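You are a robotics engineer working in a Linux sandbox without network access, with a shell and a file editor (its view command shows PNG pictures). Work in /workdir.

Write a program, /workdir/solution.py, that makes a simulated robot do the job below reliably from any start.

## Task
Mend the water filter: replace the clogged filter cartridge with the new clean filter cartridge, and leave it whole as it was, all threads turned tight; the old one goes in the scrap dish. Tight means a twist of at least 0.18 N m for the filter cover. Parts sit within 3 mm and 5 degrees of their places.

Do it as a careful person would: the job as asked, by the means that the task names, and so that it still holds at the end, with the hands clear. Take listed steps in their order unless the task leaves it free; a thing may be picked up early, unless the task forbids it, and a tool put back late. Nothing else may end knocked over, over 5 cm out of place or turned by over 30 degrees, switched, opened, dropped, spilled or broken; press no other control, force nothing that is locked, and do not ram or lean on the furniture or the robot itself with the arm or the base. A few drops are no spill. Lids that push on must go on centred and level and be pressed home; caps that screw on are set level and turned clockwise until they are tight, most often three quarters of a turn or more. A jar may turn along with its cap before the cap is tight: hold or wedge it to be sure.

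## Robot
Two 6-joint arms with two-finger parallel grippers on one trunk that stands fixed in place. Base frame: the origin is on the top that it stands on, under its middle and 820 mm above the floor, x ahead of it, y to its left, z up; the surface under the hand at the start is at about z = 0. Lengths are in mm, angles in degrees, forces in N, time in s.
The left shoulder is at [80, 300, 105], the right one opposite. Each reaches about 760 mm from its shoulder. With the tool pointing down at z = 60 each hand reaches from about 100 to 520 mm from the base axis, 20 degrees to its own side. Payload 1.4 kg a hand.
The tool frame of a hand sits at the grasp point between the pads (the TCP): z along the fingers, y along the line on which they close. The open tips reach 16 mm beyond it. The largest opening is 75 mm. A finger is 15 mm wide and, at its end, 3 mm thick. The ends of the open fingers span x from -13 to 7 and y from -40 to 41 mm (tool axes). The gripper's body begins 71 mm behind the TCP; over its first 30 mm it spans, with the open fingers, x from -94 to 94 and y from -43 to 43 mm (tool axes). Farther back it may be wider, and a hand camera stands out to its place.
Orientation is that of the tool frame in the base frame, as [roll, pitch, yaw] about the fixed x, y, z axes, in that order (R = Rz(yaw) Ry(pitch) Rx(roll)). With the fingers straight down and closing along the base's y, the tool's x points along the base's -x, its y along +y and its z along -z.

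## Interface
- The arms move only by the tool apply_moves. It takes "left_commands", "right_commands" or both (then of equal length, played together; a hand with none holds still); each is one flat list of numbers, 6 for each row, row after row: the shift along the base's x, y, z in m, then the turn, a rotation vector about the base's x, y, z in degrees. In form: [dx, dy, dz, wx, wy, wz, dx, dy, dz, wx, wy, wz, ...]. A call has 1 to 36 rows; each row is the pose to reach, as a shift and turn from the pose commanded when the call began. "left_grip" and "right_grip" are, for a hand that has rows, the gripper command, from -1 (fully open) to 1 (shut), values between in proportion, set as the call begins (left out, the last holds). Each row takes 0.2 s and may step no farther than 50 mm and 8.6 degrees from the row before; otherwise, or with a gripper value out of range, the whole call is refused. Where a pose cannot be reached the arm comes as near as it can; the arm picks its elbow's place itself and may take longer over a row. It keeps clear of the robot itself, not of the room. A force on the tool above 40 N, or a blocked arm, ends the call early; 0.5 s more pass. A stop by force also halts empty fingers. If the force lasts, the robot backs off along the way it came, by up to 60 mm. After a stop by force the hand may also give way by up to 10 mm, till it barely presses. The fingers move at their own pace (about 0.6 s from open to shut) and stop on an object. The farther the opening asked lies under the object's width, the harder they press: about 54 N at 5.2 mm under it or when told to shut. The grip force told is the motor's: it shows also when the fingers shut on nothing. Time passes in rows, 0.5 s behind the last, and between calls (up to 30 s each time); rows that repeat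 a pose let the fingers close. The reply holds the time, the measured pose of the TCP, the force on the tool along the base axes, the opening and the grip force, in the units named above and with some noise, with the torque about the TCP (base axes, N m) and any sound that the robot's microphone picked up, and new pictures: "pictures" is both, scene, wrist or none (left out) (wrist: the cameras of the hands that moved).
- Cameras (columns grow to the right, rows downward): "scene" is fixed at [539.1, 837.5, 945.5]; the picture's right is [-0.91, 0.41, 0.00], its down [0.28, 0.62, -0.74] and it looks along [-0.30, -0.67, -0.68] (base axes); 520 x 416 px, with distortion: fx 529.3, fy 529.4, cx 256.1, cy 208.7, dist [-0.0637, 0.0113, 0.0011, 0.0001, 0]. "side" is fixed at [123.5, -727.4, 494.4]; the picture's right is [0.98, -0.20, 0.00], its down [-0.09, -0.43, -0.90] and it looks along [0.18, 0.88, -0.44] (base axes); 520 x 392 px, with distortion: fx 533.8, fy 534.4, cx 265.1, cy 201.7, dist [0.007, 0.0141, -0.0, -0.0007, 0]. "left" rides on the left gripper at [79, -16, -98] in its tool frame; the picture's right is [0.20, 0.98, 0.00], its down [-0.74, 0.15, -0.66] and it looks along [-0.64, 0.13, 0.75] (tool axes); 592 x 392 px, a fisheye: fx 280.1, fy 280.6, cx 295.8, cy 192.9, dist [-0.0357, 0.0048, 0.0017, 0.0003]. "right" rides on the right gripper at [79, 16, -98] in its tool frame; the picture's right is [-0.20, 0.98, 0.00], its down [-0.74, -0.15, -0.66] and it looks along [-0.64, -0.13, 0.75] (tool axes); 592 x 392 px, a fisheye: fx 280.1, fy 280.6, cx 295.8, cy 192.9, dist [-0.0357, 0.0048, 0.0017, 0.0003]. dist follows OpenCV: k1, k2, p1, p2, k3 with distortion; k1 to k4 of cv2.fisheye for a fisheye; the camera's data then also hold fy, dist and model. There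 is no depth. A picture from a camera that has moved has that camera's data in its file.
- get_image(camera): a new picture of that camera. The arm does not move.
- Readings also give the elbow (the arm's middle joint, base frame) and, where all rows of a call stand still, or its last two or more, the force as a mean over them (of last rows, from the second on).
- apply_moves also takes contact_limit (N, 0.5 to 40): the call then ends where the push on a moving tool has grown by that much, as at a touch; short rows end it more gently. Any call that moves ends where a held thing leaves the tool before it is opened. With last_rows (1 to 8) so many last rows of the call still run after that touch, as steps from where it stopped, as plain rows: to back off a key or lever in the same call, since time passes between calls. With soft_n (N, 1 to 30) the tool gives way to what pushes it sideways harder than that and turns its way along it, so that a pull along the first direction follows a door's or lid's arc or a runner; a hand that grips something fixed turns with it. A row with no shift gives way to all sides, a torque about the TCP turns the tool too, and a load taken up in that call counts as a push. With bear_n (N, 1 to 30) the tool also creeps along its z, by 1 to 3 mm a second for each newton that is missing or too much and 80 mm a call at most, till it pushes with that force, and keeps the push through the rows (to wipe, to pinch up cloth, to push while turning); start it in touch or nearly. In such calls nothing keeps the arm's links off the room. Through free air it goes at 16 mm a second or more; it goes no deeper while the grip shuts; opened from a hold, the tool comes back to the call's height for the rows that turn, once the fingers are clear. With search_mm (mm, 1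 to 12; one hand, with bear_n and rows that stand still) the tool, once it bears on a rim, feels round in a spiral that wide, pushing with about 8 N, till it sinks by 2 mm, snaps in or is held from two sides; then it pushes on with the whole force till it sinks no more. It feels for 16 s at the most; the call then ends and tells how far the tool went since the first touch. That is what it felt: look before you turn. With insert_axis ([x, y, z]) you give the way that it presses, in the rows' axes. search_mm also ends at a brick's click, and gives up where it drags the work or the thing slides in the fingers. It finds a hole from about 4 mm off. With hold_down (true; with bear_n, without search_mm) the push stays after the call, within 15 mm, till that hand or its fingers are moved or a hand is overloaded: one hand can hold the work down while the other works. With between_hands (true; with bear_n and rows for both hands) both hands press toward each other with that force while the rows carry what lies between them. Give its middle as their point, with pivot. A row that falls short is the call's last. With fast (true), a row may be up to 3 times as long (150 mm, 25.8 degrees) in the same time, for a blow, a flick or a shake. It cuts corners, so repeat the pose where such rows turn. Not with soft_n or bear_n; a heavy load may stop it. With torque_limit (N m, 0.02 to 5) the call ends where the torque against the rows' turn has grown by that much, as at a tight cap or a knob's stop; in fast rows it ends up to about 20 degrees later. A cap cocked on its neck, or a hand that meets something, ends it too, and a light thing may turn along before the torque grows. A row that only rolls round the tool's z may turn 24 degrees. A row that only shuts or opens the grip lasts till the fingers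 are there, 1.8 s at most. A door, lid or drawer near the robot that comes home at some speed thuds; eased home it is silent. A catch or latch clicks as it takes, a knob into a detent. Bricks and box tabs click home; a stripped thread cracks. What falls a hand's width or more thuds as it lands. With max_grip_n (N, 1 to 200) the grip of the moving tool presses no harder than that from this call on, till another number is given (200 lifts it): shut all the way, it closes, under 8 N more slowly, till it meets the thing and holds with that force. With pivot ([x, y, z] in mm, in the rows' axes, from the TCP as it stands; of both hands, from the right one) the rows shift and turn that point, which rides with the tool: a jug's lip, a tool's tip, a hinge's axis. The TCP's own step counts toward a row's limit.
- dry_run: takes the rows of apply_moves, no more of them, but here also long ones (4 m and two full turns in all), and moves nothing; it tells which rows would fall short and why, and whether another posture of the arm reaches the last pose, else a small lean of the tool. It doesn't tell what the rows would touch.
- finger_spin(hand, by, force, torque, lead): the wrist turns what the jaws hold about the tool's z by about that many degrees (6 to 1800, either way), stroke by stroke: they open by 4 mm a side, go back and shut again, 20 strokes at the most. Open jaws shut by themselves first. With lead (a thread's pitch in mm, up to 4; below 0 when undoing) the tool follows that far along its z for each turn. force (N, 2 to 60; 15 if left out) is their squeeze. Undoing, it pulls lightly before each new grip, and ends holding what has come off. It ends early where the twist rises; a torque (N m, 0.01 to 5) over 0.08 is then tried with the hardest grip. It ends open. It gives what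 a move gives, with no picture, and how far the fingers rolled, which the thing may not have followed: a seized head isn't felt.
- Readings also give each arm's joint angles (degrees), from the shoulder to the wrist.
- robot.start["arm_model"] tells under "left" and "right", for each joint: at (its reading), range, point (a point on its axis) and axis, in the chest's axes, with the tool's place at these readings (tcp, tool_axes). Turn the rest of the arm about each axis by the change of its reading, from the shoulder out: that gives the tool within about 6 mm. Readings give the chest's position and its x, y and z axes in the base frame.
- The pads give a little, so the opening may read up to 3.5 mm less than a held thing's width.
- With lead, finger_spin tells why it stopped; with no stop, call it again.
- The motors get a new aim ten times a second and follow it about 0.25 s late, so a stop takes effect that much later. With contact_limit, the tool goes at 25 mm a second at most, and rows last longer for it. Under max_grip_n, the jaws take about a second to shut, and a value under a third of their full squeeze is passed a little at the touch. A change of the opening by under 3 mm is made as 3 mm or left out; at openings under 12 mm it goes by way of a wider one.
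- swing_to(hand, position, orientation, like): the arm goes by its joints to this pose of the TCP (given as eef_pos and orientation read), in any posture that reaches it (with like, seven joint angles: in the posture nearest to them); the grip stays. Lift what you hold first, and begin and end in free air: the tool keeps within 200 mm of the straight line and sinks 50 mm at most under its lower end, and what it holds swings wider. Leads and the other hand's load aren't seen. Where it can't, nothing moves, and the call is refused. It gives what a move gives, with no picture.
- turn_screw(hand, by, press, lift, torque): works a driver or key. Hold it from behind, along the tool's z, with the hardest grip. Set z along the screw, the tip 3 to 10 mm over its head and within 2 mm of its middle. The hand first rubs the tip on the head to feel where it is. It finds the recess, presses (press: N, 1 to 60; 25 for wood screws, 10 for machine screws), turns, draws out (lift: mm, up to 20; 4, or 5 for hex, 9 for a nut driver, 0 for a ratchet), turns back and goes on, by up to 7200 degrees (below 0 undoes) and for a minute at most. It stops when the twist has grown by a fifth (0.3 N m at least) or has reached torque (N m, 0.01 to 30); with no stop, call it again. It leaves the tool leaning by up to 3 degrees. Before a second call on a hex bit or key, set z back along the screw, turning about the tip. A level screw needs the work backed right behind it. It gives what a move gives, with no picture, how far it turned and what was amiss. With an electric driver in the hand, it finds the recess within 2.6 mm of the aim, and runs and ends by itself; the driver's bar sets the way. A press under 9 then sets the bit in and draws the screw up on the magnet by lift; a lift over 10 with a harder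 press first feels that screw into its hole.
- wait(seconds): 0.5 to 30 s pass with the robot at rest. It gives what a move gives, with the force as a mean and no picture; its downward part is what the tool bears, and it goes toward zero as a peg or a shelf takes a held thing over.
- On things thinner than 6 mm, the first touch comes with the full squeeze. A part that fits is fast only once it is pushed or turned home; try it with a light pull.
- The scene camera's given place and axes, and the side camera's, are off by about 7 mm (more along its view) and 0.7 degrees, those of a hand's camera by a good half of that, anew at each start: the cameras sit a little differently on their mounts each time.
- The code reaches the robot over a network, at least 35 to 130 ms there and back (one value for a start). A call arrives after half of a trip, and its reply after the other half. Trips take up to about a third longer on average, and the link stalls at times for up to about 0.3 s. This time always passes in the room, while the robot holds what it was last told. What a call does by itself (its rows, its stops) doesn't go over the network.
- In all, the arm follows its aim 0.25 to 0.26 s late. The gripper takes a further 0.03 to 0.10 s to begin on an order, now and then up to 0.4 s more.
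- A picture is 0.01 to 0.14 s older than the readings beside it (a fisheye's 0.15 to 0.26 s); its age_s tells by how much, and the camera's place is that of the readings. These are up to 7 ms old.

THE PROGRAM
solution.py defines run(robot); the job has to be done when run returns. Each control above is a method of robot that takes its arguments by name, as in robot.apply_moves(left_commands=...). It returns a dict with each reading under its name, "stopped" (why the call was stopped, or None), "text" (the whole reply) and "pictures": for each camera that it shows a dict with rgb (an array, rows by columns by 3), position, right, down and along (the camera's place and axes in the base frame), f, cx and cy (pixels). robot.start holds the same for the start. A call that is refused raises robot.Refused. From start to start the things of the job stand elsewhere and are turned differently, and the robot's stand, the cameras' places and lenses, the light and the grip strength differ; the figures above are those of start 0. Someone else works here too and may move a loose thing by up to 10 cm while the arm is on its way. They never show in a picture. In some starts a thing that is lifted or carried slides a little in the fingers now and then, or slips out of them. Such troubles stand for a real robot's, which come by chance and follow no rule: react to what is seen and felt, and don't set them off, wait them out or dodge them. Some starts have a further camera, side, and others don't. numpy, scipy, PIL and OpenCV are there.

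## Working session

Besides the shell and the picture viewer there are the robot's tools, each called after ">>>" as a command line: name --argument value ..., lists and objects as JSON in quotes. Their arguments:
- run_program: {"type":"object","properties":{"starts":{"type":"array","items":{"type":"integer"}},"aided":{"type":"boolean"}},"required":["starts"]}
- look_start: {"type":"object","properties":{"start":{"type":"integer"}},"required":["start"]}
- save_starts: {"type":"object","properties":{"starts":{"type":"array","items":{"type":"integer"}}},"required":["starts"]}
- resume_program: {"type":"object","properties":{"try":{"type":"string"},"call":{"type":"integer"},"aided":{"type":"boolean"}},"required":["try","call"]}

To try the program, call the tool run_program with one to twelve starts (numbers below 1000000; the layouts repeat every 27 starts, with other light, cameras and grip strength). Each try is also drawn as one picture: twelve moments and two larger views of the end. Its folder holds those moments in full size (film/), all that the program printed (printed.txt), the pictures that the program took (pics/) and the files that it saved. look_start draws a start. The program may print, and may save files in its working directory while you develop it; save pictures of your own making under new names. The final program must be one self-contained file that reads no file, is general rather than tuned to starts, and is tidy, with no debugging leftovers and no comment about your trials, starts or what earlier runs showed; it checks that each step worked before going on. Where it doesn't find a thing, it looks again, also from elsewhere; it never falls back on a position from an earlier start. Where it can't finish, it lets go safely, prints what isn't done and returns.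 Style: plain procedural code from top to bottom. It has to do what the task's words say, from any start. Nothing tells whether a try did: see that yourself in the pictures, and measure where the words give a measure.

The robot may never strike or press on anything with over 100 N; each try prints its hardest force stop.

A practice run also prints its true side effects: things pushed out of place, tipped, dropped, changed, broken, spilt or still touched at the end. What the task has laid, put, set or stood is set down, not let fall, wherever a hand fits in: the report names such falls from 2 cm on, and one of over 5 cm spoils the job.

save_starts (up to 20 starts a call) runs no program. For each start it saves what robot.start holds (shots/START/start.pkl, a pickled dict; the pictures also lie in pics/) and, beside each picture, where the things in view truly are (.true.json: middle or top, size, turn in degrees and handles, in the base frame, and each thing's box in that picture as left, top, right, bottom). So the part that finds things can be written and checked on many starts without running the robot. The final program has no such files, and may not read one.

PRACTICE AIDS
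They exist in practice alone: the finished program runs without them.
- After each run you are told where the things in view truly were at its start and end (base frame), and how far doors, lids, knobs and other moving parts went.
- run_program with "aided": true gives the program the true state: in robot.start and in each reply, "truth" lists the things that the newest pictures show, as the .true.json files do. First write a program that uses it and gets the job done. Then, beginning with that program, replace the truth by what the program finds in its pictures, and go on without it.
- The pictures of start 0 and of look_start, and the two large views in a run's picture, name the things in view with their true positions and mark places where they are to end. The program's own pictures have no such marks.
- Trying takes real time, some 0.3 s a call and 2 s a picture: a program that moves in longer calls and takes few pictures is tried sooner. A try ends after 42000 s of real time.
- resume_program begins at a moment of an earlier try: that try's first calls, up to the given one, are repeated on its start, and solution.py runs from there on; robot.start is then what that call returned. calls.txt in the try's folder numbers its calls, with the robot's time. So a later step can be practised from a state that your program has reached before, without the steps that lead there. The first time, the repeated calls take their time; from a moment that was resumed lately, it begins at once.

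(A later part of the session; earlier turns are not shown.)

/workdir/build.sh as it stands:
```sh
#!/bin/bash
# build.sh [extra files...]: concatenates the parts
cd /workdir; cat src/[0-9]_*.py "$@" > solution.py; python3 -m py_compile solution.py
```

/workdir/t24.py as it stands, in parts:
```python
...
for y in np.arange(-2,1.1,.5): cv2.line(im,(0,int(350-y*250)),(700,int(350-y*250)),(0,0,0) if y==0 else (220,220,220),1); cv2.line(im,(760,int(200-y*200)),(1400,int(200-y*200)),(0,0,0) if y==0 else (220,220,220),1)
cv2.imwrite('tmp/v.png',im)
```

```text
truly, at the start (base frame, mm): clean filter cartridge middle [351.0, -168.0, 50.0], turned -91.0 degrees; filter cover middle [303.0, -59.0, 88.0], turned -91.0 degrees; filter scrap top [264.0, 213.0, 16.0], turned -91.0 degrees; roller heater switch middle [458.0, 285.0, 28.0], turned to -0.0 degrees (shut 0.0, open 50.0); hair dryer switch middle [358.0, 410.0, 48.0], turned to -0.0 degrees (shut 0.0, open 50.0); roller heater lid middle [529.0, 359.0, 102.0], turned to -0.0 degrees (shut 0.0, open 95.0); rechargeable cell middle [373.0, -385.0, 8.0], turned -71.0 degrees; hair dryer middle [340.0, 377.0, 36.0], turned -91.0 degrees; curling wand cord middle [534.0, -303.0, 49.0]; roller heater middle [530.0, 359.0, 35.0], turned -91.0 degrees; curling wand switch middle [268.0, -382.0, 44.0], turned to -0.0 degrees (shut 0.0, open 50.0); wax heat dial middle [428.0, 136.0, 40.0], turned to 0.0 degrees (shut 0.0, open 140.0); scrap dish middle [264.0, 213.0, 22.0], turned -91.0 degrees; toothbrush charger middle [545.0, -256.0, 17.0], turned -91.0 degrees; battery charger middle [510.0, -396.0, 14.0], turned -91.0 degrees; hot roller middle [366.0, 467.0, 30.0], turned 89.0 degrees
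truly, at the end (base frame, mm): clean filter cartridge middle [302.0, -60.0, 68.0], turned -75.0 degrees; filter cover middle [303.0, -60.0, 88.0], turned 50.0 degrees; clogged filter cartridge middle [261.0, 214.0, 54.0], turned -53.0 degrees; filter scrap top [264.0, 213.0, 16.0], turned -91.0 degrees; hair dryer switch middle [358.0, 410.0, 48.0], turned to -0.0 degrees (shut 0.0, open 50.0); hair dryer middle [340.0, 377.0, 36.0], turned -91.0 degrees; curling wand switch middle [268.0, -382.0, 44.0], turned to -0.0 degrees (shut 0.0, open 50.0); hot roller middle [366.0, 467.0, 30.0], turned 89.0 degrees; curling wand middle [271.0, -482.0, 18.0], turned -91.0 degrees; roller heater lid middle [529.0, 359.0, 102.0], turned to -0.0 degrees (shut 0.0, open 95.0); rechargeable cell middle [373.0, -385.0, 8.0], turned -71.0 degrees; roller heater switch middle [458.0, 285.0, 28.0], turned to -0.0 degrees (shut 0.0, open 50.0); scrap dish middle [264.0, 213.0, 22.0], turned -91.0 degrees; cleaner start button middle [442.0, 555.0, 25.0], slid to -0.0 (shut 0.0, open 3.0); water filter housing middle [303.0, -60.0, 38.0], turned -94.0 degrees; roller heater middle [530.0, 359.0, 35.0], turned -91.0 degrees
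truly, parts that move: roller heater switch turns from 0 (shut) to 50 (open) degrees: -0 at the start, -0 to -0 on the way, -0 at the end; hair dryer switch turns from 0 (shut) to 50 (open) degrees: -0 at the start, -0 to -0 on the way, -0 at the end; roller heater lid turns from 0 (shut) to 95 (open) degrees: -0 at the start, -0 to -0 on the way, -0 at the end; curling wand switch turns from 0 (shut) to 50 (open) degrees: -0 at the start, -0 to -0 on the way, -0 at the end; wax heat dial turns from 0 (shut) to 140 (open) degrees: 0 at the start, 0 to 0 on the way, 0 at the end; nail lamp button slides from 0 (shut) to 3 (open) mm: -0 at the start, -0 to -0 on the way, -0 at the end; cleaner start button slides from 0 (shut) to 3 (open) mm: -0 at the start, -0 to -0 on the way, -0 at the end; ultrasonic cleaner lid turns from 0 (shut) to 100 (open) degrees: -0 at the start, -0 to -0 on the way, -0 at the end
Done: the new cartridge is in, the cover is tight, and the old cartridge is in the dish.

start 3004: the program ran to its end; ended at 835 s after 529 calls; force stops 0; side effects: none; picture: runs/037_start3004/film.png
truly, at the start (base frame, mm): clean filter cartridge middle [330.0, -217.0, 50.0], turned -96.0 degrees; filter cover middle [290.0, -105.0, 88.0], turned -96.0 degrees; filter scrap top [274.0, 170.0, 16.0], turned -96.0 degrees; hair dryer switch middle [384.0, 358.0, 48.0], turned to -0.0 degrees (shut 0.0, open 50.0); hair dryer middle [364.0, 327.0, 36.0], turned -96.0 degrees; roller heater switch middle [473.0, 226.0, 28.0], turned to -0.0 degrees (shut 0.0, open 50.0); curling wand cord middle [501.0, -366.0, 49.0]; hot roller middle [397.0, 414.0, 30.0], turned 84.0 degrees; roller heater lid middle [550.0, 294.0, 102.0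], turned to -0.0 degrees (shut 0.0, open 95.0); nail lamp button middle [523.0, -196.0, 109.0], slid to -0.0 (shut 0.0, open 3.0); toothbrush charger middle [515.0, -321.0, 17.0], turned -96.0 degrees; roller heater middle [551.0, 294.0, 35.0], turned -96.0 degrees; rechargeable cell middle [334.0, -435.0, 8.0], turned -76.0 degrees; scrap dish middle [274.0, 170.0, 22.0], turned -96.0 degrees; sprung minus contact middle [457.0, -456.0, 24.0], slid to -0.0 (shut 0.0, open 4.0); battery charger middle [470.0, -457.0, 14.0], turned -96.0 degrees
truly, at the end (base frame, mm): clean filter cartridge middle [290.0, -105.0, 68.0], turned -77.0 degrees; filter cover middle [290.0, -105.0, 88.0], turned 66.0 degrees; clogged filter cartridge middle [273.0, 170.0, 54.0], turned -55.0 degrees; filter scrap top [274.0, 170.0, 16.0], turned -96.0 degrees; hair dryer switch middle [384.0, 358.0, 48.0], turned to -0.0 degrees (shut 0.0, open 50.0); hair dryer middle [364.0, 327.0, 36.0], turned -96.0 degrees; hot roller middle [397.0, 414.0, 30.0], turned 84.0 degrees; curling wand switch middle [229.0, -423.0, 44.0], turned to -0.0 degrees (shut 0.0, open 50.0); water filter housing middle [290.0, -105.0, 38.0], turned -99.0 degrees; rechargeable cell middle [334.0, -435.0, 8.0], turned -76.0 degrees; cleaner start button middle [479.0, 497.0, 25.0], slid to -0.0 (shut 0.0, open 3.0); curling wand middle [224.0, -523.0, 18.0], turned -96.0 degrees; roller heater lid middle [550.0, 294.0, 102.0], turned to -0.0 degrees (shut 0.0, open 95.0); nail lamp button middle [523.0, -196.0, 109.0], slid to -0.0 (shut 0.0, open 3.0); roller heater switch middle [473.0, 226.0, 28.0], turned to -0.0 degrees (shut 0.0, open 50.0); scrap dish middle [274.0, 170.0, 22.0], turned -96.0 degrees
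truly, parts that move: hair dryer switch turns from 0 (shut) to 50 (open) degrees: -0 at the start, -0 to -0 on the way, -0 at the end; roller heater switch turns from 0 (shut) to 50 (open) degrees: -0 at the start, -0 to -0 on the way, -0 at the end; roller heater lid turns from 0 (shut) to 95 (open) degrees: -0 at the start, -0 to -0 on the way, -0 at the end; nail lamp button slides from 0 (shut) to 3 (open) mm: -0 at the start, -0 to -0 on the way, -0 at the end; sprung minus contact slides from 0 (shut) to 4 (open) mm: -0 at the start, -0 to -0 on the way, -0 at the end; curling wand switch turns from 0 (shut) to 50 (open) degrees: -0 at the start, -0 to -0 on the way, -0 at the end; cleaner start button slides from 0 (shut) to 3 (open) mm: -0 at the start, -0 to -0 on the way, -0 at the end; ultrasonic cleaner lid turns from 0 (shut) to 100 (open) degrees: -0 at the start, -0 to -0 on the way, -0 at the end
Done: the new cartridge is in, the cover is tight, and the old cartridge is in the dish.

start 3005: the program ran to its end; ended at 829 s after 534 calls; force stops 0; side effects: none; picture: runs/037_start3005/film.png
truly, at the start (base frame, mm): clean filter cartridge middle [363.0, -148.0, 50.0], turned -85.0 degrees; filter cover middle [304.0, -44.0, 88.0], turned -85.0 degrees; filter scrap top [239.0, 223.0, 16.0], turned -85.0 degrees; roller heater switch middle [424.0, 314.0, 28.0], turned to -0.0 degrees (shut 0.0, open 50.0); rechargeable cell middle [407.0, -361.0, 8.0], turned -65.0 degrees; roller heater lid middle [487.0, 395.0, 102.0], turned to -0.0 degrees (shut 0.0, open 95.0); curling wand switch middle [302.0, -369.0, 44.0], turned to -0.0 degrees (shut 0.0, open 50.0); wax heat dial middle [410.0, 162.0, 40.0], turned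 to 0.0 degrees (shut 0.0, open 140.0); roller heater middle [488.0, 395.0, 35.0], turned -85.0 degrees; sprung minus contact middle [532.0, -359.0, 24.0], slid to -0.0 (shut 0.0, open 4.0); curling wand cord middle [559.0, -263.0, 49.0]; hair dryer switch middle [312.0, 428.0, 48.0], turned to -0.0 degrees (shut 0.0, open 50.0); wax warmer middle [497.0, 170.0, 38.0], turned -85.0 degrees; curling wand middle [315.0, -468.0, 18.0], turned -85.0 degrees; battery charger middle [545.0, -358.0, 14.0], turned -85.0 degrees; hair dryer middle [298.0, 394.0, 36.0], turned -85.0 degrees
truly, at the end (base frame, mm): clean filter cartridge middle [304.0, -44.0, 68.0], turned -65.0 degrees; filter cover middle [304.0, -44.0, 88.0], turned 78.0 degrees; clogged filter cartridge middle [236.0, 224.0, 54.0], turned -47.0 degrees; filter scrap top [239.0, 223.0, 16.0], turned -85.0 degrees; hair dryer switch middle [312.0, 428.0, 48.0], turned to -0.0 degrees (shut 0.0, open 50.0); curling wand switch middle [302.0, -369.0, 44.0], turned to -0.0 degrees (shut 0.0, open 50.0); hair dryer middle [298.0, 394.0, 36.0], turned -85.0 degrees; hot roller middle [315.0, 485.0, 30.0], turned 95.0 degrees; roller heater lid middle [487.0, 395.0, 102.0], turned to -0.0 degrees (shut 0.0, open 95.0); roller heater switch middle [424.0, 314.0, 28.0], turned to -0.0 degrees (shut 0.0, open 50.0); curling wand middle [315.0, -468.0, 18.0], turned -85.0 degrees; rechargeable cell middle [407.0, -361.0, 8.0], turned -65.0 degrees; roller heater middle [488.0, 395.0, 35.0], turned -85.0 degrees; scrap dish middle [239.0, 223.0, 22.0], turned -85.0 degrees; cleaner start button middle [381.0, 581.0, 25.0], slid to -0.0 (shut 0.0, open 3.0); water filter housing middle [304.0, -44.0, 38.0], turned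 -88.0 degrees
truly, parts that move: roller heater switch turns from 0 (shut) to 50 (open) degrees: -0 at the start, -0 to -0 on the way, -0 at the end; roller heater lid turns from 0 (shut) to 95 (open) degrees: -0 at the start, -0 to -0 on the way, -0 at the end; curling wand switch turns from 0 (shut) to 50 (open) degrees: -0 at the start, -0 to -0 on the way, -0 at the end; wax heat dial turns from 0 (shut) to 140 (open) degrees: 0 at the start, 0 to 0 on the way, 0 at the end; sprung minus contact slides from 0 (shut) to 4 (open) mm: -0 at the start, -0 to -0 on the way, -0 at the end; hair dryer switch turns from 0 (shut) to 50 (open) degrees: -0 at the start, -0 to -0 on the way, -0 at the end; nail lamp button slides from 0 (shut) to 3 (open) mm: -0 at the start, -0 to -0 on the way, -0 at the end; lavender oil bottle pump slides from 0 (shut) to 14 (open) mm: -0 at the start, -0 to -0 on the way, -0 at the end
Done: the new cartridge is in, the cover is tight, and the old cartridge is in the dish.

start 3006: the program ran to its end; ended at 868 s after 525 calls; force stops 0; side effects: none; picture: runs/037_start3006/film.png
truly, at the start (base frame, mm): clean filter cartridge middle [328.0, -195.0, 50.0], turned -97.0 degrees; filter cover middle [291.0, -82.0, 88.0], turned -97.0 degrees; filter scrap top [280.0, 194.0, 16.0], turned -97.0 degrees; hair dryer switch middle [393.0, 380.0, 48.0], turned to -0.0 degrees (shut 0.0, open 50.0); hair dryer middle [372.0, 349.0, 36.0], turned -97.0 degrees; roller heater switch middle [480.0, 246.0, 28.0], turned to -0.0 degrees (shut 0.0, open 50.0); curling wand cord middle [496.0, -347.0, 49.0]; toothbrush charger middle [512.0, -302.0, 17.0], turned -97.0 degrees; roller heater lid middle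 [557.0, 312.0, 102.0], turned to -0.0 degrees (shut 0.0, open 95.0); hot roller middle [406.0, 436.0, 30.0], turned 83.0 degrees; nail lamp button middle [521.0, -177.0, 109.0], slid to -0.0 (shut 0.0, open 3.0); rechargeable cell middle [328.0, -412.0, 8.0], turned -77.0 degrees; sprung minus contact middle [451.0, -435.0, 24.0], slid to -0.0 (shut 0.0, open 4.0); scrap dish middle [280.0, 194.0, 22.0], turned -97.0 degrees; roller heater middle [558.0, 312.0, 35.0], turned -97.0 degrees; battery charger middle [464.0, -437.0, 14.0], turned -97.0 degrees
truly, at the end (base frame, mm): clean filter cartridge middle [290.0, -82.0, 68.0], turned -88.0 degrees; filter cover middle [291.0, -82.0, 88.0], turned 101.0 degrees; clogged filter cartridge middle [280.0, 192.0, 54.0], turned -61.0 degrees; filter scrap top [280.0, 194.0, 16.0], turned -97.0 degrees; hair dryer middle [372.0, 349.0, 36.0], turned -97.0 degrees; hair dryer switch middle [393.0, 380.0, 48.0], turned to -0.0 degrees (shut 0.0, open 50.0); curling wand switch middle [224.0, -399.0, 44.0], turned to -0.0 degrees (shut 0.0, open 50.0); hot roller middle [406.0, 436.0, 30.0], turned 83.0 degrees; rechargeable cell middle [328.0, -412.0, 8.0], turned -77.0 degrees; curling wand middle [217.0, -499.0, 18.0], turned -97.0 degrees; scrap dish middle [280.0, 194.0, 22.0], turned -97.0 degrees; water filter housing middle [291.0, -82.0, 38.0], turned -100.0 degrees; roller heater lid middle [557.0, 312.0, 102.0], turned to -0.0 degrees (shut 0.0, open 95.0); roller heater switch middle [480.0, 246.0, 28.0], turned to -0.0 degrees (shut 0.0, open 50.0); cleaner start button middle [490.0, 516.0, 25.0], slid to -0.0 (shut 0.0, open 3.0); curling wand cord middle [496.0, -347.0, 49.0]
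truly, parts that move: hair dryer switch turns from 0 (shut) to 50 (open) degrees: -0 at the start, -0 to -0 on the way, -0 at the end; roller heater switch turns from 0 (shut) to 50 (open) degrees: -0 at the start, -0 to -0 on the way, -0 at the end; roller heater lid turns from 0 (shut) to 95 (open) degrees: -0 at the start, -0 to -0 on the way, -0 at the end; nail lamp button slides from 0 (shut) to 3 (open) mm: -0 at the start, -0 to -0 on the way, -0 at the end; sprung minus contact slides from 0 (shut) to 4 (open) mm: -0 at the start, -0 to -0 on the way, -0 at the end; curling wand switch turns from 0 (shut) to 50 (open) degrees: -0 at the start, -0 to -0 on the way, -0 at the end; cleaner start button slides from 0 (shut) to 3 (open) mm: -0 at the start, -0 to -0 on the way, -0 at the end; wax heat dial turns from 0 (shut) to 140 (open) degrees: 0 at the start, 0 to 0 on the way, 0 at the end
Done: the new cartridge is in, the cover is tight, and the old cartridge is in the dish.

start 3007: the program ran to its end; ended at 884 s after 547 calls; force stops 0; side effects: none; picture: runs/037_start3007/film.png
truly, at the start (base frame, mm): clean filter cartridge middle [361.0, -166.0, 50.0], turned -92.0 degrees; filter cover middle [315.0, -56.0, 88.0], turned -92.0 degrees; filter scrap top [283.0, 218.0, 16.0], turned -92.0 degrees; roller heater switch middle [478.0, 285.0, 28.0], turned to -0.0 degrees (shut 0.0, open 50.0); hair dryer switch middle [381.0, 412.0, 48.0], turned to -0.0 degrees (shut 0.0, open 50.0); hair dryer middle [363.0, 380.0, 36.0], turned -92.0 degrees; rechargeable cell middle [378.0, -383.0, 8.0], turned -72.0 degrees; curling wand cord middle [541.0, -305.0, 49.0]; roller heater lid middle [551.0, 357.0, 102.0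], turned to -0.0 degrees (shut 0.0, open 95.0); scrap dish middle [283.0, 218.0, 22.0], turned -92.0 degrees; curling wand switch middle [273.0, -378.0, 44.0], turned to -0.0 degrees (shut 0.0, open 50.0); wax heat dial middle [445.0, 136.0, 40.0], turned to 0.0 degrees (shut 0.0, open 140.0); roller heater middle [552.0, 357.0, 35.0], turned -92.0 degrees; battery charger middle [515.0, -397.0, 14.0], turned -92.0 degrees; toothbrush charger middle [553.0, -258.0, 17.0], turned -92.0 degrees; hot roller middle [391.0, 469.0, 30.0], turned 88.0 degrees
truly, at the end (base frame, mm): clean filter cartridge middle [315.0, -57.0, 68.0], turned -79.0 degrees; filter cover middle [315.0, -56.0, 88.0], turned 154.0 degrees; clogged filter cartridge middle [283.0, 220.0, 54.0], turned -57.0 degrees; filter scrap top [283.0, 218.0, 16.0], turned -92.0 degrees; hair dryer middle [363.0, 380.0, 36.0], turned -92.0 degrees; hair dryer switch middle [381.0, 412.0, 48.0], turned to -0.0 degrees (shut 0.0, open 50.0); curling wand switch middle [273.0, -378.0, 44.0], turned to -0.0 degrees (shut 0.0, open 50.0); hot roller middle [391.0, 469.0, 30.0], turned 88.0 degrees; curling wand middle [274.0, -478.0, 18.0], turned -92.0 degrees; rechargeable cell middle [378.0, -383.0, 8.0], turned -72.0 degrees; scrap dish middle [283.0, 218.0, 22.0], turned -92.0 degrees; roller heater lid middle [551.0, 357.0, 102.0], turned to -0.0 degrees (shut 0.0, open 95.0); roller heater switch middle [478.0, 285.0, 28.0], turned to -0.0 degrees (shut 0.0, open 50.0); cleaner start button middle [468.0, 556.0, 25.0], slid to -0.0 (shut 0.0, open 3.0); water filter housing middle [315.0, -56.0, 38.0], turned -95.0 degrees; roller heater middle [552.0, 357.0, 35.0], turned -92.0 degrees
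truly, parts that move: roller heater switch turns from 0 (shut) to 50 (open) degrees: -0 at the start, -0 to -0 on the way, -0 at the end; hair dryer switch turns from 0 (shut) to 50 (open) degrees: -0 at the start, -0 to -0 on the way, -0 at the end; roller heater lid turns from 0 (shut) to 95 (open) degrees: -0 at the start, -0 to -0 on the way, -0 at the end; curling wand switch turns from 0 (shut) to 50 (open) degrees: -0 at the start, -0 to -0 on the way, -0 at the end; wax heat dial turns from 0 (shut) to 140 (open) degrees: 0 at the start, 0 to 0 on the way, 0 at the end; nail lamp button slides from 0 (shut) to 3 (open) mm: -0 at the start, -0 to -0 on the way, -0 at the end; cleaner start button slides from 0 (shut) to 3 (open) mm: -0 at the start, -0 to -0 on the way, -0 at the end; ultrasonic cleaner lid turns from 0 (shut) to 100 (open) degrees: -0 at the start, -0 to -0 on the way, -0 at the end
Done: the new cartridge is in, the cover is tight, and the old cartridge is in the dish.

start 3008: the program ran to its end; ended at 827 s after 530 calls; force stops 0; side effects: none; picture: runs/037_start3008/film.png
truly, at the start (base frame, mm): clean filter cartridge middle [340.0, -211.0, 50.0], turned -97.0 degrees; filter cover middle [303.0, -98.0, 88.0], turned -97.0 degrees; filter scrap top [291.0, 177.0, 16.0], turned -97.0 degrees; hair dryer switch middle [404.0, 363.0, 48.0], turned to -0.0 degrees (shut 0.0, open 50.0); hair dryer middle [383.0, 332.0, 36.0], turned -97.0 degrees; roller heater switch middle [491.0, 229.0, 28.0], turned to -0.0 degrees (shut 0.0, open 50.0); curling wand cord middle [509.0, -363.0, 49.0]; hot roller middle [418.0, 419.0, 30.0], turned 83.0 degrees; nail lamp button middle [534.0, -193.0, 109.0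], slid to -0.0 (shut 0.0, open 3.0); toothbrush charger middle [524.0, -318.0, 17.0], turned -97.0 degrees; roller heater lid middle [569.0, 296.0, 102.0], turned to -0.0 degrees (shut 0.0, open 95.0); scrap dish middle [291.0, 177.0, 22.0], turned -97.0 degrees; rechargeable cell middle [341.0, -429.0, 8.0], turned -77.0 degrees; roller heater middle [570.0, 296.0, 35.0], turned -97.0 degrees; sprung minus contact middle [464.0, -452.0, 24.0], slid to -0.0 (shut 0.0, open 4.0); battery charger middle [476.0, -453.0, 14.0], turned -97.0 degrees
truly, at the end (base frame, mm): clean filter cartridge middle [302.0, -99.0, 68.0], turned -78.0 degrees; filter cover middle [303.0, -98.0, 88.0], turned 81.0 degrees; clogged filter cartridge middle [290.0, 177.0, 54.0], turned -68.0 degrees; filter scrap top [291.0, 177.0, 16.0], turned -97.0 degrees; hair dryer middle [383.0, 332.0, 36.0], turned -97.0 degrees; hair dryer switch middle [404.0, 363.0, 48.0], turned to -0.0 degrees (shut 0.0, open 50.0); curling wand switch middle [236.0, -416.0, 44.0], turned to -0.0 degrees (shut 0.0, open 50.0); hot roller middle [418.0, 419.0, 30.0], turned 83.0 degrees; curling wand middle [230.0, -516.0, 18.0], turned -97.0 degrees; water filter housing middle [303.0, -98.0, 38.0], turned -100.0 degrees; rechargeable cell middle [341.0, -429.0, 8.0], turned -77.0 degrees; cleaner start button middle [501.0, 500.0, 25.0], slid to -0.0 (shut 0.0, open 3.0); scrap dish middle [291.0, 177.0, 22.0], turned -97.0 degrees; roller heater lid middle [569.0, 296.0, 102.0], turned to -0.0 degrees (shut 0.0, open 95.0); roller heater switch middle [491.0, 229.0, 28.0], turned to -0.0 degrees (shut 0.0, open 50.0); ultrasonic cleaner lid middle [579.0, 541.0, 99.0], turned to -0.0 degrees (shut 0.0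, open 100.0)
truly, parts that move: hair dryer switch turns from 0 (shut) to 50 (open) degrees: -0 at the start, -0 to -0 on the way, -0 at the end; roller heater switch turns from 0 (shut) to 50 (open) degrees: -0 at the start, -0 to -0 on the way, -0 at the end; nail lamp button slides from 0 (shut) to 3 (open) mm: -0 at the start, -0 to -0 on the way, -0 at the end; roller heater lid turns from 0 (shut) to 95 (open) degrees: -0 at the start, -0 to -0 on the way, -0 at the end; sprung minus contact slides from 0 (shut) to 4 (open) mm: -0 at the start, -0 to -0 on the way, -0 at the end; curling wand switch turns from 0 (shut) to 50 (open) degrees: -0 at the start, -0 to -0 on the way, -0 at the end; cleaner start button slides from 0 (shut) to 3 (open) mm: -0 at the start, -0 to -0 on the way, -0 at the end; ultrasonic cleaner lid turns from 0 (shut) to 100 (open) degrees: -0 at the start, -0 to -0 on the way, -0 at the end
Done: the new cartridge is in, the cover is tight, and the old cartridge is in the dish.

start 3009: the program ran to its end; ended at 820 s after 529 calls; force stops 0; side effects: none; picture: runs/037_start3009/film.png
truly, at the start (base frame, mm): clean filter cartridge middle [284.0, -162.0, 50.0], turned -93.0 degrees; filter cover middle [240.0, -51.0, 88.0], turned -93.0 degrees; filter scrap top [210.0, 222.0, 16.0], turned -93.0 degrees; curling wand cord middle [463.0, -302.0, 49.0]; roller heater switch middle [406.0, 288.0, 28.0], turned to -0.0 degrees (shut 0.0, open 50.0); roller heater lid middle [480.0, 359.0, 102.0], turned to -0.0 degrees (shut 0.0, open 95.0); toothbrush charger middle [475.0, -256.0, 17.0], turned -93.0 degrees; sprung minus contact middle [423.0, -394.0, 24.0], slid to -0.0 (shut 0.0, open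 4.0); roller heater middle [480.0, 359.0, 35.0], turned -93.0 degrees; battery charger middle [436.0, -394.0, 14.0], turned -93.0 degrees; rechargeable cell middle [299.0, -379.0, 8.0], turned -73.0 degrees; hair dryer switch middle [311.0, 416.0, 48.0], turned to -0.0 degrees (shut 0.0, open 50.0); battery charger cord middle [560.0, -349.0, 86.0]; nail lamp button middle [476.0, -131.0, 109.0], slid to -0.0 (shut 0.0, open 3.0); wax heat dial middle [372.0, 139.0, 40.0], turned to 0.0 degrees (shut 0.0, open 140.0); wax warmer middle [459.0, 135.0, 38.0], turned -93.0 degrees
truly, at the end (base frame, mm): clean filter cartridge middle [240.0, -52.0, 68.0], turned -76.0 degrees; filter cover middle [240.0, -51.0, 88.0], turned 64.0 degrees; clogged filter cartridge middle [209.0, 221.0, 54.0], turned -57.0 degrees; filter scrap top [210.0, 222.0, 16.0], turned -93.0 degrees; hair dryer switch middle [311.0, 416.0, 48.0], turned to -0.0 degrees (shut 0.0, open 50.0); curling wand switch middle [194.0, -372.0, 44.0], turned to -0.0 degrees (shut 0.0, open 50.0); hair dryer middle [292.0, 384.0, 36.0], turned -93.0 degrees; hot roller middle [321.0, 472.0, 30.0], turned 87.0 degrees; roller heater lid middle [480.0, 359.0, 102.0], turned to -0.0 degrees (shut 0.0, open 95.0); rechargeable cell middle [299.0, -379.0, 8.0], turned -73.0 degrees; curling wand middle [194.0, -473.0, 18.0], turned -93.0 degrees; roller heater switch middle [406.0, 288.0, 28.0], turned to -0.0 degrees (shut 0.0, open 50.0); roller heater middle [480.0, 359.0, 35.0], turned -93.0 degrees; curling wand cord middle [463.0, -302.0, 49.0]; cleaner start button middle [399.0, 559.0, 25.0], slid to -0.0 (shut 0.0, open 3.0); sprung minus contact middle [423.0, -394.0, 24.0], slid to -0.0 (shut 0.0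, open 4.0)
truly, parts that move: roller heater switch turns from 0 (shut) to 50 (open) degrees: -0 at the start, -0 to -0 on the way, -0 at the end; roller heater lid turns from 0 (shut) to 95 (open) degrees: -0 at the start, -0 to -0 on the way, -0 at the end; sprung minus contact slides from 0 (shut) to 4 (open) mm: -0 at the start, -0 to -0 on the way, -0 at the end; hair dryer switch turns from 0 (shut) to 50 (open) degrees: -0 at the start, -0 to -0 on the way, -0 at the end; nail lamp button slides from 0 (shut) to 3 (open) mm: -0 at the start, -0 to -0 on the way, -0 at the end; wax heat dial turns from 0 (shut) to 140 (open) degrees: 0 at the start, 0 to 0 on the way, 0 at the end; curling wand switch turns from 0 (shut) to 50 (open) degrees: -0 at the start, -0 to -0 on the way, -0 at the end; cleaner start button slides from 0 (shut) to 3 (open) mm: -0 at the start, -0 to -0 on the way, -0 at the end
Done: the new cartridge is in, the cover is tight, and the old cartridge is in the dish.

start 3010: the program ran to its end; ended at 857 s after 532 calls; force stops 0; side effects: none; picture: runs/037_start3010/film.png
truly, at the start (base frame, mm): clean filter cartridge middle [353.0, -151.0, 50.0], turned -89.0 degrees; filter cover middle [302.0, -43.0, 88.0], turned -89.0 degrees; filter scrap top [255.0, 228.0, 16.0], turned -89.0 degrees; roller heater switch middle [447.0, 306.0, 28.0], turned to -0.0 degrees (shut 0.0, open 50.0); rechargeable cell middle [381.0, -366.0, 8.0], turned -69.0 degrees; roller heater lid middle [516.0, 381.0, 102.0], turned to -0.0 degrees (shut 0.0, open 95.0); wax heat dial middle [422.0, 155.0, 40.0], turned to 0.0 degrees (shut 0.0, open 140.0); hair dryer switch middle [344.0, 427.0, 48.0], turned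 to -0.0 degrees (shut 0.0, open 50.0); curling wand cord middle [539.0, -280.0, 49.0]; curling wand switch middle [276.0, -366.0, 44.0], turned to -0.0 degrees (shut 0.0, open 50.0); sprung minus contact middle [505.0, -374.0, 24.0], slid to -0.0 (shut 0.0, open 4.0); hair dryer middle [327.0, 394.0, 36.0], turned -89.0 degrees; roller heater middle [517.0, 381.0, 35.0], turned -89.0 degrees; battery charger middle [518.0, -374.0, 14.0], turned -89.0 degrees; scrap dish middle [255.0, 228.0, 22.0], turned -89.0 degrees; wax warmer middle [509.0, 156.0, 38.0], turned -89.0 degrees
truly, at the end (base frame, mm): clean filter cartridge middle [302.0, -44.0, 68.0], turned -74.0 degrees; filter cover middle [302.0, -43.0, 88.0], turned 71.0 degrees; clogged filter cartridge middle [254.0, 228.0, 54.0], turned -50.0 degrees; filter scrap top [255.0, 228.0, 16.0], turned -89.0 degrees; hair dryer switch middle [344.0, 427.0, 48.0], turned to -0.0 degrees (shut 0.0, open 50.0); hair dryer middle [327.0, 394.0, 36.0], turned -89.0 degrees; curling wand switch middle [276.0, -366.0, 44.0], turned to -0.0 degrees (shut 0.0, open 50.0); hot roller middle [350.0, 485.0, 30.0], turned 91.0 degrees; roller heater lid middle [516.0, 381.0, 102.0], turned to -0.0 degrees (shut 0.0, open 95.0); roller heater switch middle [447.0, 306.0, 28.0], turned to -0.0 degrees (shut 0.0, open 50.0); curling wand middle [282.0, -466.0, 18.0], turned -89.0 degrees; rechargeable cell middle [381.0, -366.0, 8.0], turned -69.0 degrees; scrap dish middle [255.0, 228.0, 22.0], turned -89.0 degrees; roller heater middle [517.0, 381.0, 35.0], turned -89.0 degrees; cleaner start button middle [423.0, 575.0, 25.0], slid to -0.0 (shut 0.0, open 3.0); water filter housing middle [302.0, -43.0, 38.0], turned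 -92.0 degrees
truly, parts that move: roller heater switch turns from 0 (shut) to 50 (open) degrees: -0 at the start, -0 to -0 on the way, -0 at the end; roller heater lid turns from 0 (shut) to 95 (open) degrees: -0 at the start, -0 to -0 on the way, -0 at the end; wax heat dial turns from 0 (shut) to 140 (open) degrees: 0 at the start, 0 to 0 on the way, 0 at the end; hair dryer switch turns from 0 (shut) to 50 (open) degrees: -0 at the start, -0 to -0 on the way, -0 at the end; curling wand switch turns from 0 (shut) to 50 (open) degrees: -0 at the start, -0 to -0 on the way, -0 at the end; sprung minus contact slides from 0 (shut) to 4 (open) mm: -0 at the start, -0 to -0 on the way, -0 at the end; nail lamp button slides from 0 (shut) to 3 (open) mm: -0 at the start, -0 to -0 on the way, -0 at the end; cleaner start button slides from 0 (shut) to 3 (open) mm: -0 at the start, -0 to -0 on the way, -0 at the end
Done: the new cartridge is in, the cover is tight, and the old cartridge is in the dish.

start 3011: the program ran to its end; ended at 854 s after 541 calls; force stops 0; side effects: none; picture: runs/037_start3011/film.png
truly, at the start (base frame, mm): clean filter cartridge middle [354.0, -168.0, 50.0], turned -87.0 degrees; filter cover middle [298.0, -63.0, 88.0], turned -87.0 degrees; filter scrap top [239.0, 206.0, 16.0], turned -87.0 degrees; roller heater switch middle [426.0, 292.0, 28.0], turned to -0.0 degrees (shut 0.0, open 50.0); roller heater lid middle [492.0, 371.0, 102.0], turned to -0.0 degrees (shut 0.0, open 95.0); rechargeable cell middle [392.0, -382.0, 8.0], turned -67.0 degrees; roller heater middle [492.0, 371.0, 35.0], turned -87.0 degrees; hair dryer switch middle [317.0, 409.0, 48.0], turned to -0.0 degrees (shut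 0.0, open 50.0); curling wand switch middle [287.0, -387.0, 44.0], turned to -0.0 degrees (shut 0.0, open 50.0); curling wand cord middle [546.0, -288.0, 49.0]; wax heat dial middle [408.0, 141.0, 40.0], turned to 0.0 degrees (shut 0.0, open 140.0); hair dryer middle [302.0, 375.0, 36.0], turned -87.0 degrees; battery charger middle [530.0, -383.0, 14.0], turned -87.0 degrees; wax warmer middle [496.0, 146.0, 38.0], turned -87.0 degrees; toothbrush charger middle [554.0, -241.0, 17.0], turned -87.0 degrees; curling wand middle [298.0, -487.0, 18.0], turned -87.0 degrees
truly, at the end (base frame, mm): clean filter cartridge middle [297.0, -64.0, 68.0], turned -67.0 degrees; filter cover middle [298.0, -63.0, 88.0], turned 75.0 degrees; clogged filter cartridge middle [238.0, 207.0, 54.0], turned -48.0 degrees; filter scrap top [239.0, 206.0, 16.0], turned -87.0 degrees; hair dryer switch middle [317.0, 409.0, 48.0], turned to -0.0 degrees (shut 0.0, open 50.0); hair dryer middle [302.0, 375.0, 36.0], turned -87.0 degrees; curling wand switch middle [287.0, -387.0, 44.0], turned to -0.0 degrees (shut 0.0, open 50.0); hot roller middle [321.0, 467.0, 30.0], turned 93.0 degrees; roller heater lid middle [492.0, 371.0, 102.0], turned to -0.0 degrees (shut 0.0, open 95.0); roller heater switch middle [426.0, 292.0, 28.0], turned to -0.0 degrees (shut 0.0, open 50.0); curling wand middle [298.0, -487.0, 18.0], turned -87.0 degrees; rechargeable cell middle [392.0, -382.0, 8.0], turned -67.0 degrees; roller heater middle [492.0, 371.0, 35.0], turned -87.0 degrees; cleaner start button middle [390.0, 561.0, 25.0], slid to -0.0 (shut 0.0, open 3.0); scrap dish middle [239.0, 206.0, 22.0], turned -87.0 degrees; water filter housing middle [298.0, -63.0, 38.0], turned -89.0 degrees
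truly, parts that move: roller heater switch turns from 0 (shut) to 50 (open) degrees: -0 at the start, -0 to -0 on the way, -0 at the end; roller heater lid turns from 0 (shut) to 95 (open) degrees: -0 at the start, -0 to -0 on the way, -0 at the end; hair dryer switch turns from 0 (shut) to 50 (open) degrees: -0 at the start, -0 to -0 on the way, -0 at the end; curling wand switch turns from 0 (shut) to 50 (open) degrees: -0 at the start, -0 to -0 on the way, -0 at the end; wax heat dial turns from 0 (shut) to 140 (open) degrees: 0 at the start, 0 to 0 on the way, 0 at the end; nail lamp button slides from 0 (shut) to 3 (open) mm: -0 at the start, -0 to -0 on the way, -0 at the end; cleaner start button slides from 0 (shut) to 3 (open) mm: -0 at the start, -0 to -0 on the way, -0 at the end; ultrasonic cleaner lid turns from 0 (shut) to 100 (open) degrees: -0 at the start, -0 to -0 on the way, -0 at the end
Done: the new cartridge is in, the cover is tight, and the old cartridge is in the dish.
```

```bash
cd /workdir && ls runs/037_start3002 runs/037_start3002/pics | tail -100 | grep png | tr '\n' ' '; tail -150 runs/037_start3002/calls.txt | head -90 | cut -c1-110
```

```text
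324_right.png 329_right.png 332_right.png 335_right.png 338_right.png 346_right.png 349_right.png 358_right.png 368_right.png 374_right.png 377_right.png 380_right.png 383_right.png 386_right.png 389_right.png 393_right.png 402_right.png 411_right.png 422_right.png 425_right.png 428_right.png 431_right.png 443_right.png 448_right.png 451_right.png 454_right.png 459_right.png 462_right.png 466_right.png 469_right.png 472_right.png 475_right.png 478_right.png 481_right.png 484_right.png 488_right.png 491_right.png 494_right.png 497_right.png 500_right.png 504_right.png 507_right.png 510_right.png 513_right.png 517_right.png 520_right.png 523_right.png 527_right.png 530_right.png 534_right.png 342 534.9 s get_image
343 537.1 s apply_moves
344 538.2 s wait
345 538.3 s get_image
346 540.2 s apply_moves
347 541.2 s wait
348 541.3 s get_image
349 543.2 s apply_moves
350 544.2 s wait
351 544.3 s get_image
352 547.0 s apply_moves
353 548.1 s wait
354 549.5 s apply_moves
355 550.5 s wait
356 551.7 s apply_moves
357 552.8 s wait
358 554.4 s apply_moves
359 555.5 s wait
360 555.6 s get_image
361 557.3 s apply_moves
362 558.4 s wait
363 560.4 s apply_moves
364 561.5 s wait
365 563.5 s apply_moves
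366 564.5 s wait
367 565.7 s apply_moves
368 566.8 s wait
369 566.9 s get_image
370 568.6 s apply_moves
371 569.7 s wait
372 571.5 s apply_moves
373 572.6 s wait
374 574.4 s apply_moves
375 575.4 s wait
376 576.6 s apply_moves
377 577.7 s wait
378 578.8 s wait
379 578.9 s get_image
380 581.4 s apply_moves
381 582.5 s wait
382 582.5 s get_image
383 584.9 s apply_moves
384 586.1 s wait
385 586.1 s get_image
386 588.3 s apply_moves
387 589.4 s wait
388 589.5 s get_image
389 592.2 s apply_moves
390 593.3 s wait
391 594.5 s apply_moves
392 595.6 s wait
393 597.4 s apply_moves
394 598.5 s wait
395 599.6 s apply_moves
396 600.7 s wait
397 602.3 s apply_moves
398 603.4 s wait
399 603.5 s get_image
400 605.2 s apply_moves
401 606.3 s wait
402 607.9 s apply_moves
403 609.0 s wait
404 609.1 s get_image
405 612.6 s apply_moves
406 613.7 s wait
407 613.8 s get_image
408 620.2 s apply_moves
409 621.3 s wait
410 621.4 s get_image
411 622.8 s apply_moves
412 623.8 s wait
413 627.2 s apply_moves
414 628.3 s wait
415 628.4 s get_image
416 631.4 s apply_moves
417 632.5 s wait
418 632.6 s get_image
419 637.6 s apply_moves
420 638.6 s wait
421 638.7 s get_image
422 642.7 s apply_moves
423 643.8 s wait
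424 643.9 s get_image
425 647.6 s apply_moves
426 648.7 s wait
427 648.8 s get_image
428 651.5 s apply_moves
429 652.6 s wait
430 652.7 s get_image
431 656.9 s apply_moves
```

```bash
cd /workdir && cat > t43.py <<'E'
# contact sheet of a try's own pictures: RUNDIR first last (index among its pictures) [x0 x1 y0 y1 scale]
import sys,glob,cv2,numpy as np
F=sorted(glob.glob(f'runs/{sys.argv[1]}/pics/*_right.png'),key=lambda f:int(f.split('/')[-1].split('_')[0]))
C=[l.split()[0] for l in open(f'runs/{sys.argv[1]}/calls.txt') if 'get_image' in l]; F=F[-len(C):]
x0,x1,y0,y1,sc=map(float,sys.argv[4:9]) if len(sys.argv)>4 else (0,592,0,310,0.6)
L=[]
for c,f in zip(C,F):
    if int(sys.argv[2])<=int(c)<=int(sys.argv[3]):
        im=cv2.resize(cv2.imread(f)[int(y0):int(y1),int(x0):int(x1)],None,fx=sc,fy=sc,interpolation=cv2.INTER_CUBIC); cv2.putText(im,c,(3,15),0,0.55,(255,0,255),2); L.append(im)
n=max(1,int(1400/L[0].shape[1]))
while len(L)%n: L.append(L[0]*0)
cv2.imwrite('tmp/v.png',np.vstack([np.hstack(L[i:i+n]) for i in range(0,len(L),n)]))
E
python3 t43.py 037_start3002 379 422 200 400 90 260 1.7
```

```text
(no output)
```

View /workdir/tmp/v.png

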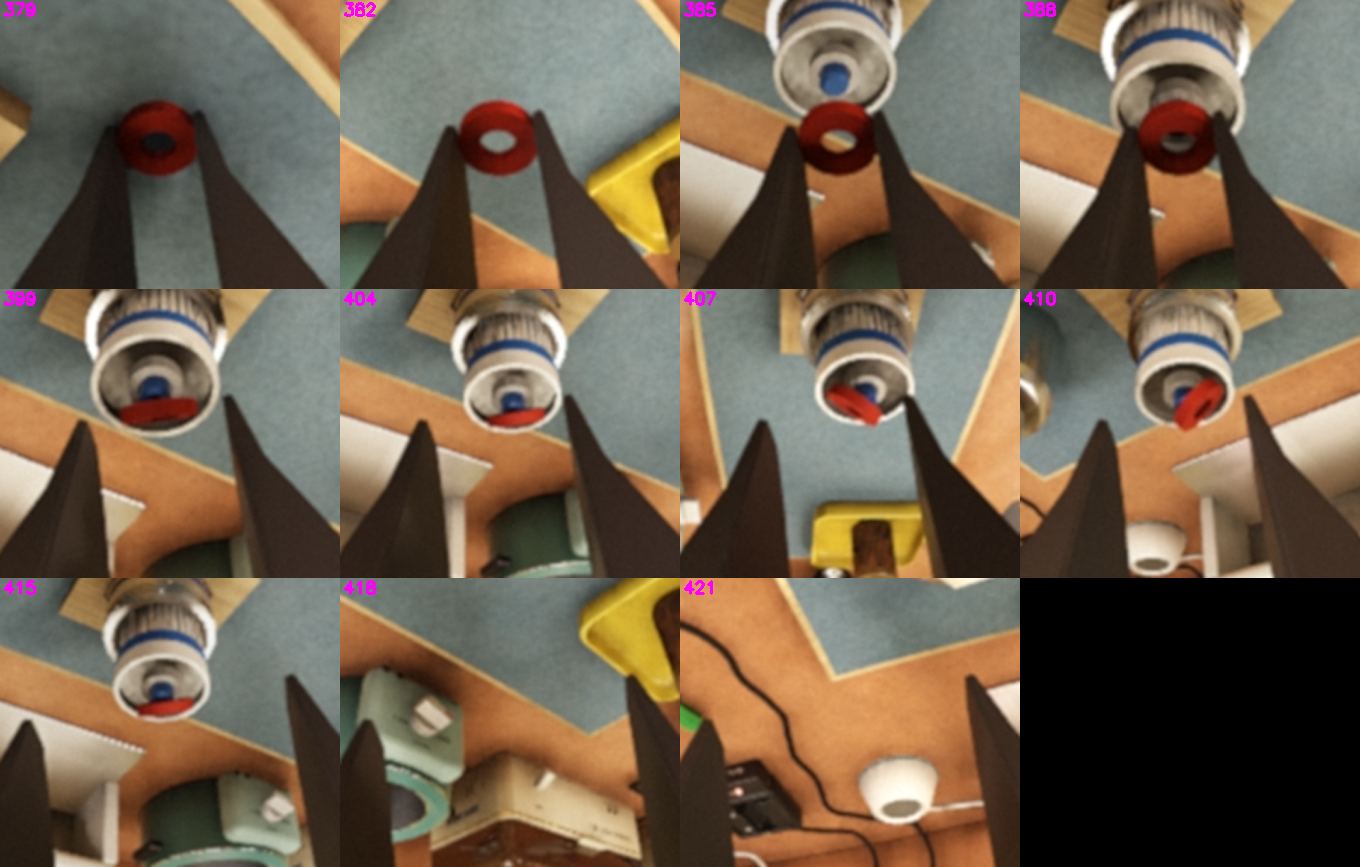

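```bash
cd /workdir && grep -v "^Done" runs/037_start*/printed.txt; ls runs/037_start3002; python3 t43.py 037_start3002 430 491 0 592 0 310 0.58
```

```text
runs/037_start3002/printed.txt:Stopped: the gasket is not to be found. Not done: gasket to the filter, cover screwed on tight.
calls.txt
film
film.png
pics
printed.txt
solution.py
```

View /workdir/tmp/v.png

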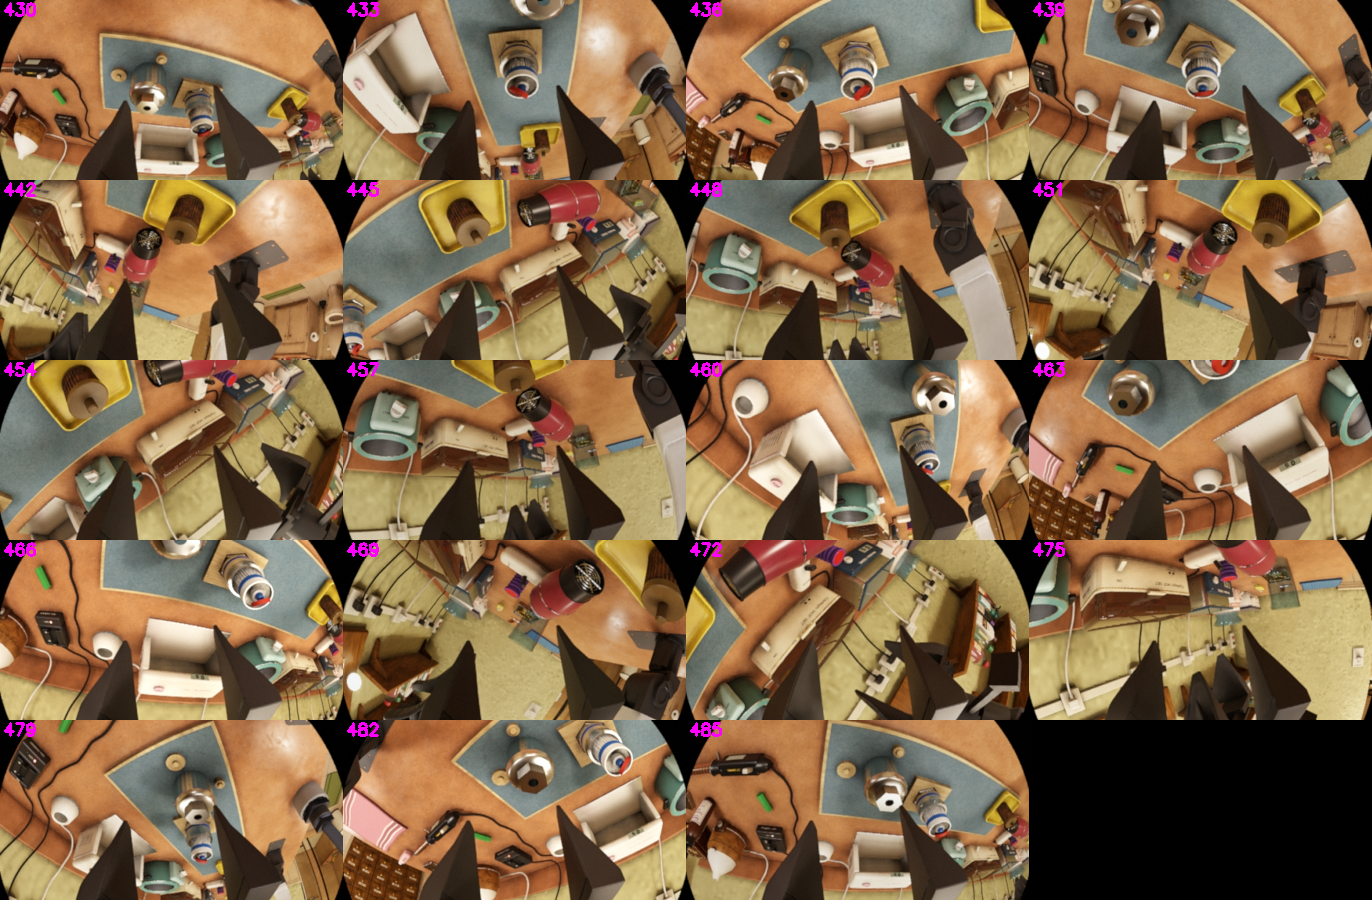

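```bash
cd /workdir && ./build.sh dev.py
```

```text
(no output)
```

>>> run_program --starts '[3002]' --aided true

```text
start 3002: the program ran to its end; ended at 941 s after 600 calls; force stops 0; side effects: none; picture: runs/038_start3002/film.png
truly, at the start (base frame, mm): clean filter cartridge middle [373.0, -121.0, 50.0], turned -84.0 degrees; filter cover middle [312.0, -18.0, 88.0], turned -84.0 degrees; filter scrap top [242.0, 248.0, 16.0], turned -84.0 degrees; roller heater switch middle [426.0, 342.0, 28.0], turned to -0.0 degrees (shut 0.0, open 50.0); rechargeable cell middle [420.0, -333.0, 8.0], turned -64.0 degrees; curling wand switch middle [315.0, -343.0, 44.0], turned to -0.0 degrees (shut 0.0, open 50.0); wax heat dial middle [414.0, 190.0, 40.0], turned to 0.0 degrees (shut 0.0, open 140.0); roller heater lid middle [487.0, 424.0, 102.0], turned to -0.0 degrees (shut 0.0, open 95.0); wax warmer middle [501.0, 199.0, 38.0], turned -84.0 degrees; curling wand middle [330.0, -442.0, 18.0], turned -84.0 degrees; sprung minus contact middle [544.0, -329.0, 24.0], slid to -0.0 (shut 0.0, open 4.0); roller heater middle [488.0, 424.0, 35.0], turned -84.0 degrees; battery charger middle [557.0, -328.0, 14.0], turned -84.0 degrees; curling wand cord middle [570.0, -233.0, 49.0]; scrap dish middle [242.0, 248.0, 22.0], turned -84.0 degrees; hair dryer switch middle [312.0, 454.0, 48.0], turned to -0.0 degrees (shut 0.0, open 50.0)
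truly, at the end (base frame, mm): clean filter cartridge middle [311.0, -18.0, 68.0], turned -72.0 degrees; filter cover middle [312.0, -18.0, 88.0], turned 79.0 degrees; clogged filter cartridge middle [245.0, 241.0, 54.0], turned -59.0 degrees; filter scrap top [242.0, 248.0, 16.0], turned -84.0 degrees; hair dryer switch middle [312.0, 454.0, 48.0], turned to -0.0 degrees (shut 0.0, open 50.0); curling wand switch middle [315.0, -343.0, 44.0], turned to -0.0 degrees (shut 0.0, open 50.0); hair dryer middle [298.0, 420.0, 36.0], turned -84.0 degrees; roller heater lid middle [487.0, 424.0, 102.0], turned to -0.0 degrees (shut 0.0, open 95.0); roller heater switch middle [426.0, 342.0, 28.0], turned to -0.0 degrees (shut 0.0, open 50.0); hot roller middle [313.0, 512.0, 30.0], turned 96.0 degrees; curling wand middle [330.0, -442.0, 18.0], turned -84.0 degrees; scrap dish middle [242.0, 248.0, 22.0], turned -84.0 degrees; roller heater middle [488.0, 424.0, 35.0], turned -84.0 degrees; rechargeable cell middle [420.0, -333.0, 8.0], turned -64.0 degrees; wax heat dial middle [414.0, 190.0, 40.0], turned to 0.0 degrees (shut 0.0, open 140.0); cleaner start button middle [378.0, 609.0, 25.0], slid to -0.0 (shut 0.0, open 3.0)
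truly, parts that move: roller heater switch turns from 0 (shut) to 50 (open) degrees: -0 at the start, -0 to -0 on the way, -0 at the end; curling wand switch turns from 0 (shut) to 50 (open) degrees: -0 at the start, -0 to -0 on the way, -0 at the end; wax heat dial turns from 0 (shut) to 140 (open) degrees: 0 at the start, 0 to 0 on the way, 0 at the end; roller heater lid turns from 0 (shut) to 95 (open) degrees: -0 at the start, -0 to -0 on the way, -0 at the end; sprung minus contact slides from 0 (shut) to 4 (open) mm: -0 at the start, -0 to -0 on the way, -0 at the end; hair dryer switch turns from 0 (shut) to 50 (open) degrees: -0 at the start, -0 to -0 on the way, -0 at the end; lavender oil bottle pump slides from 0 (shut) to 14 (open) mm: -0 at the start, -0 to -0 on the way, -0 at the end; cleaner start button slides from 0 (shut) to 3 (open) mm: -0 at the start, -0 to -0 on the way, -0 at the end
Done: the new cartridge is in, the cover is tight, and the old cartridge is in the dish.
```

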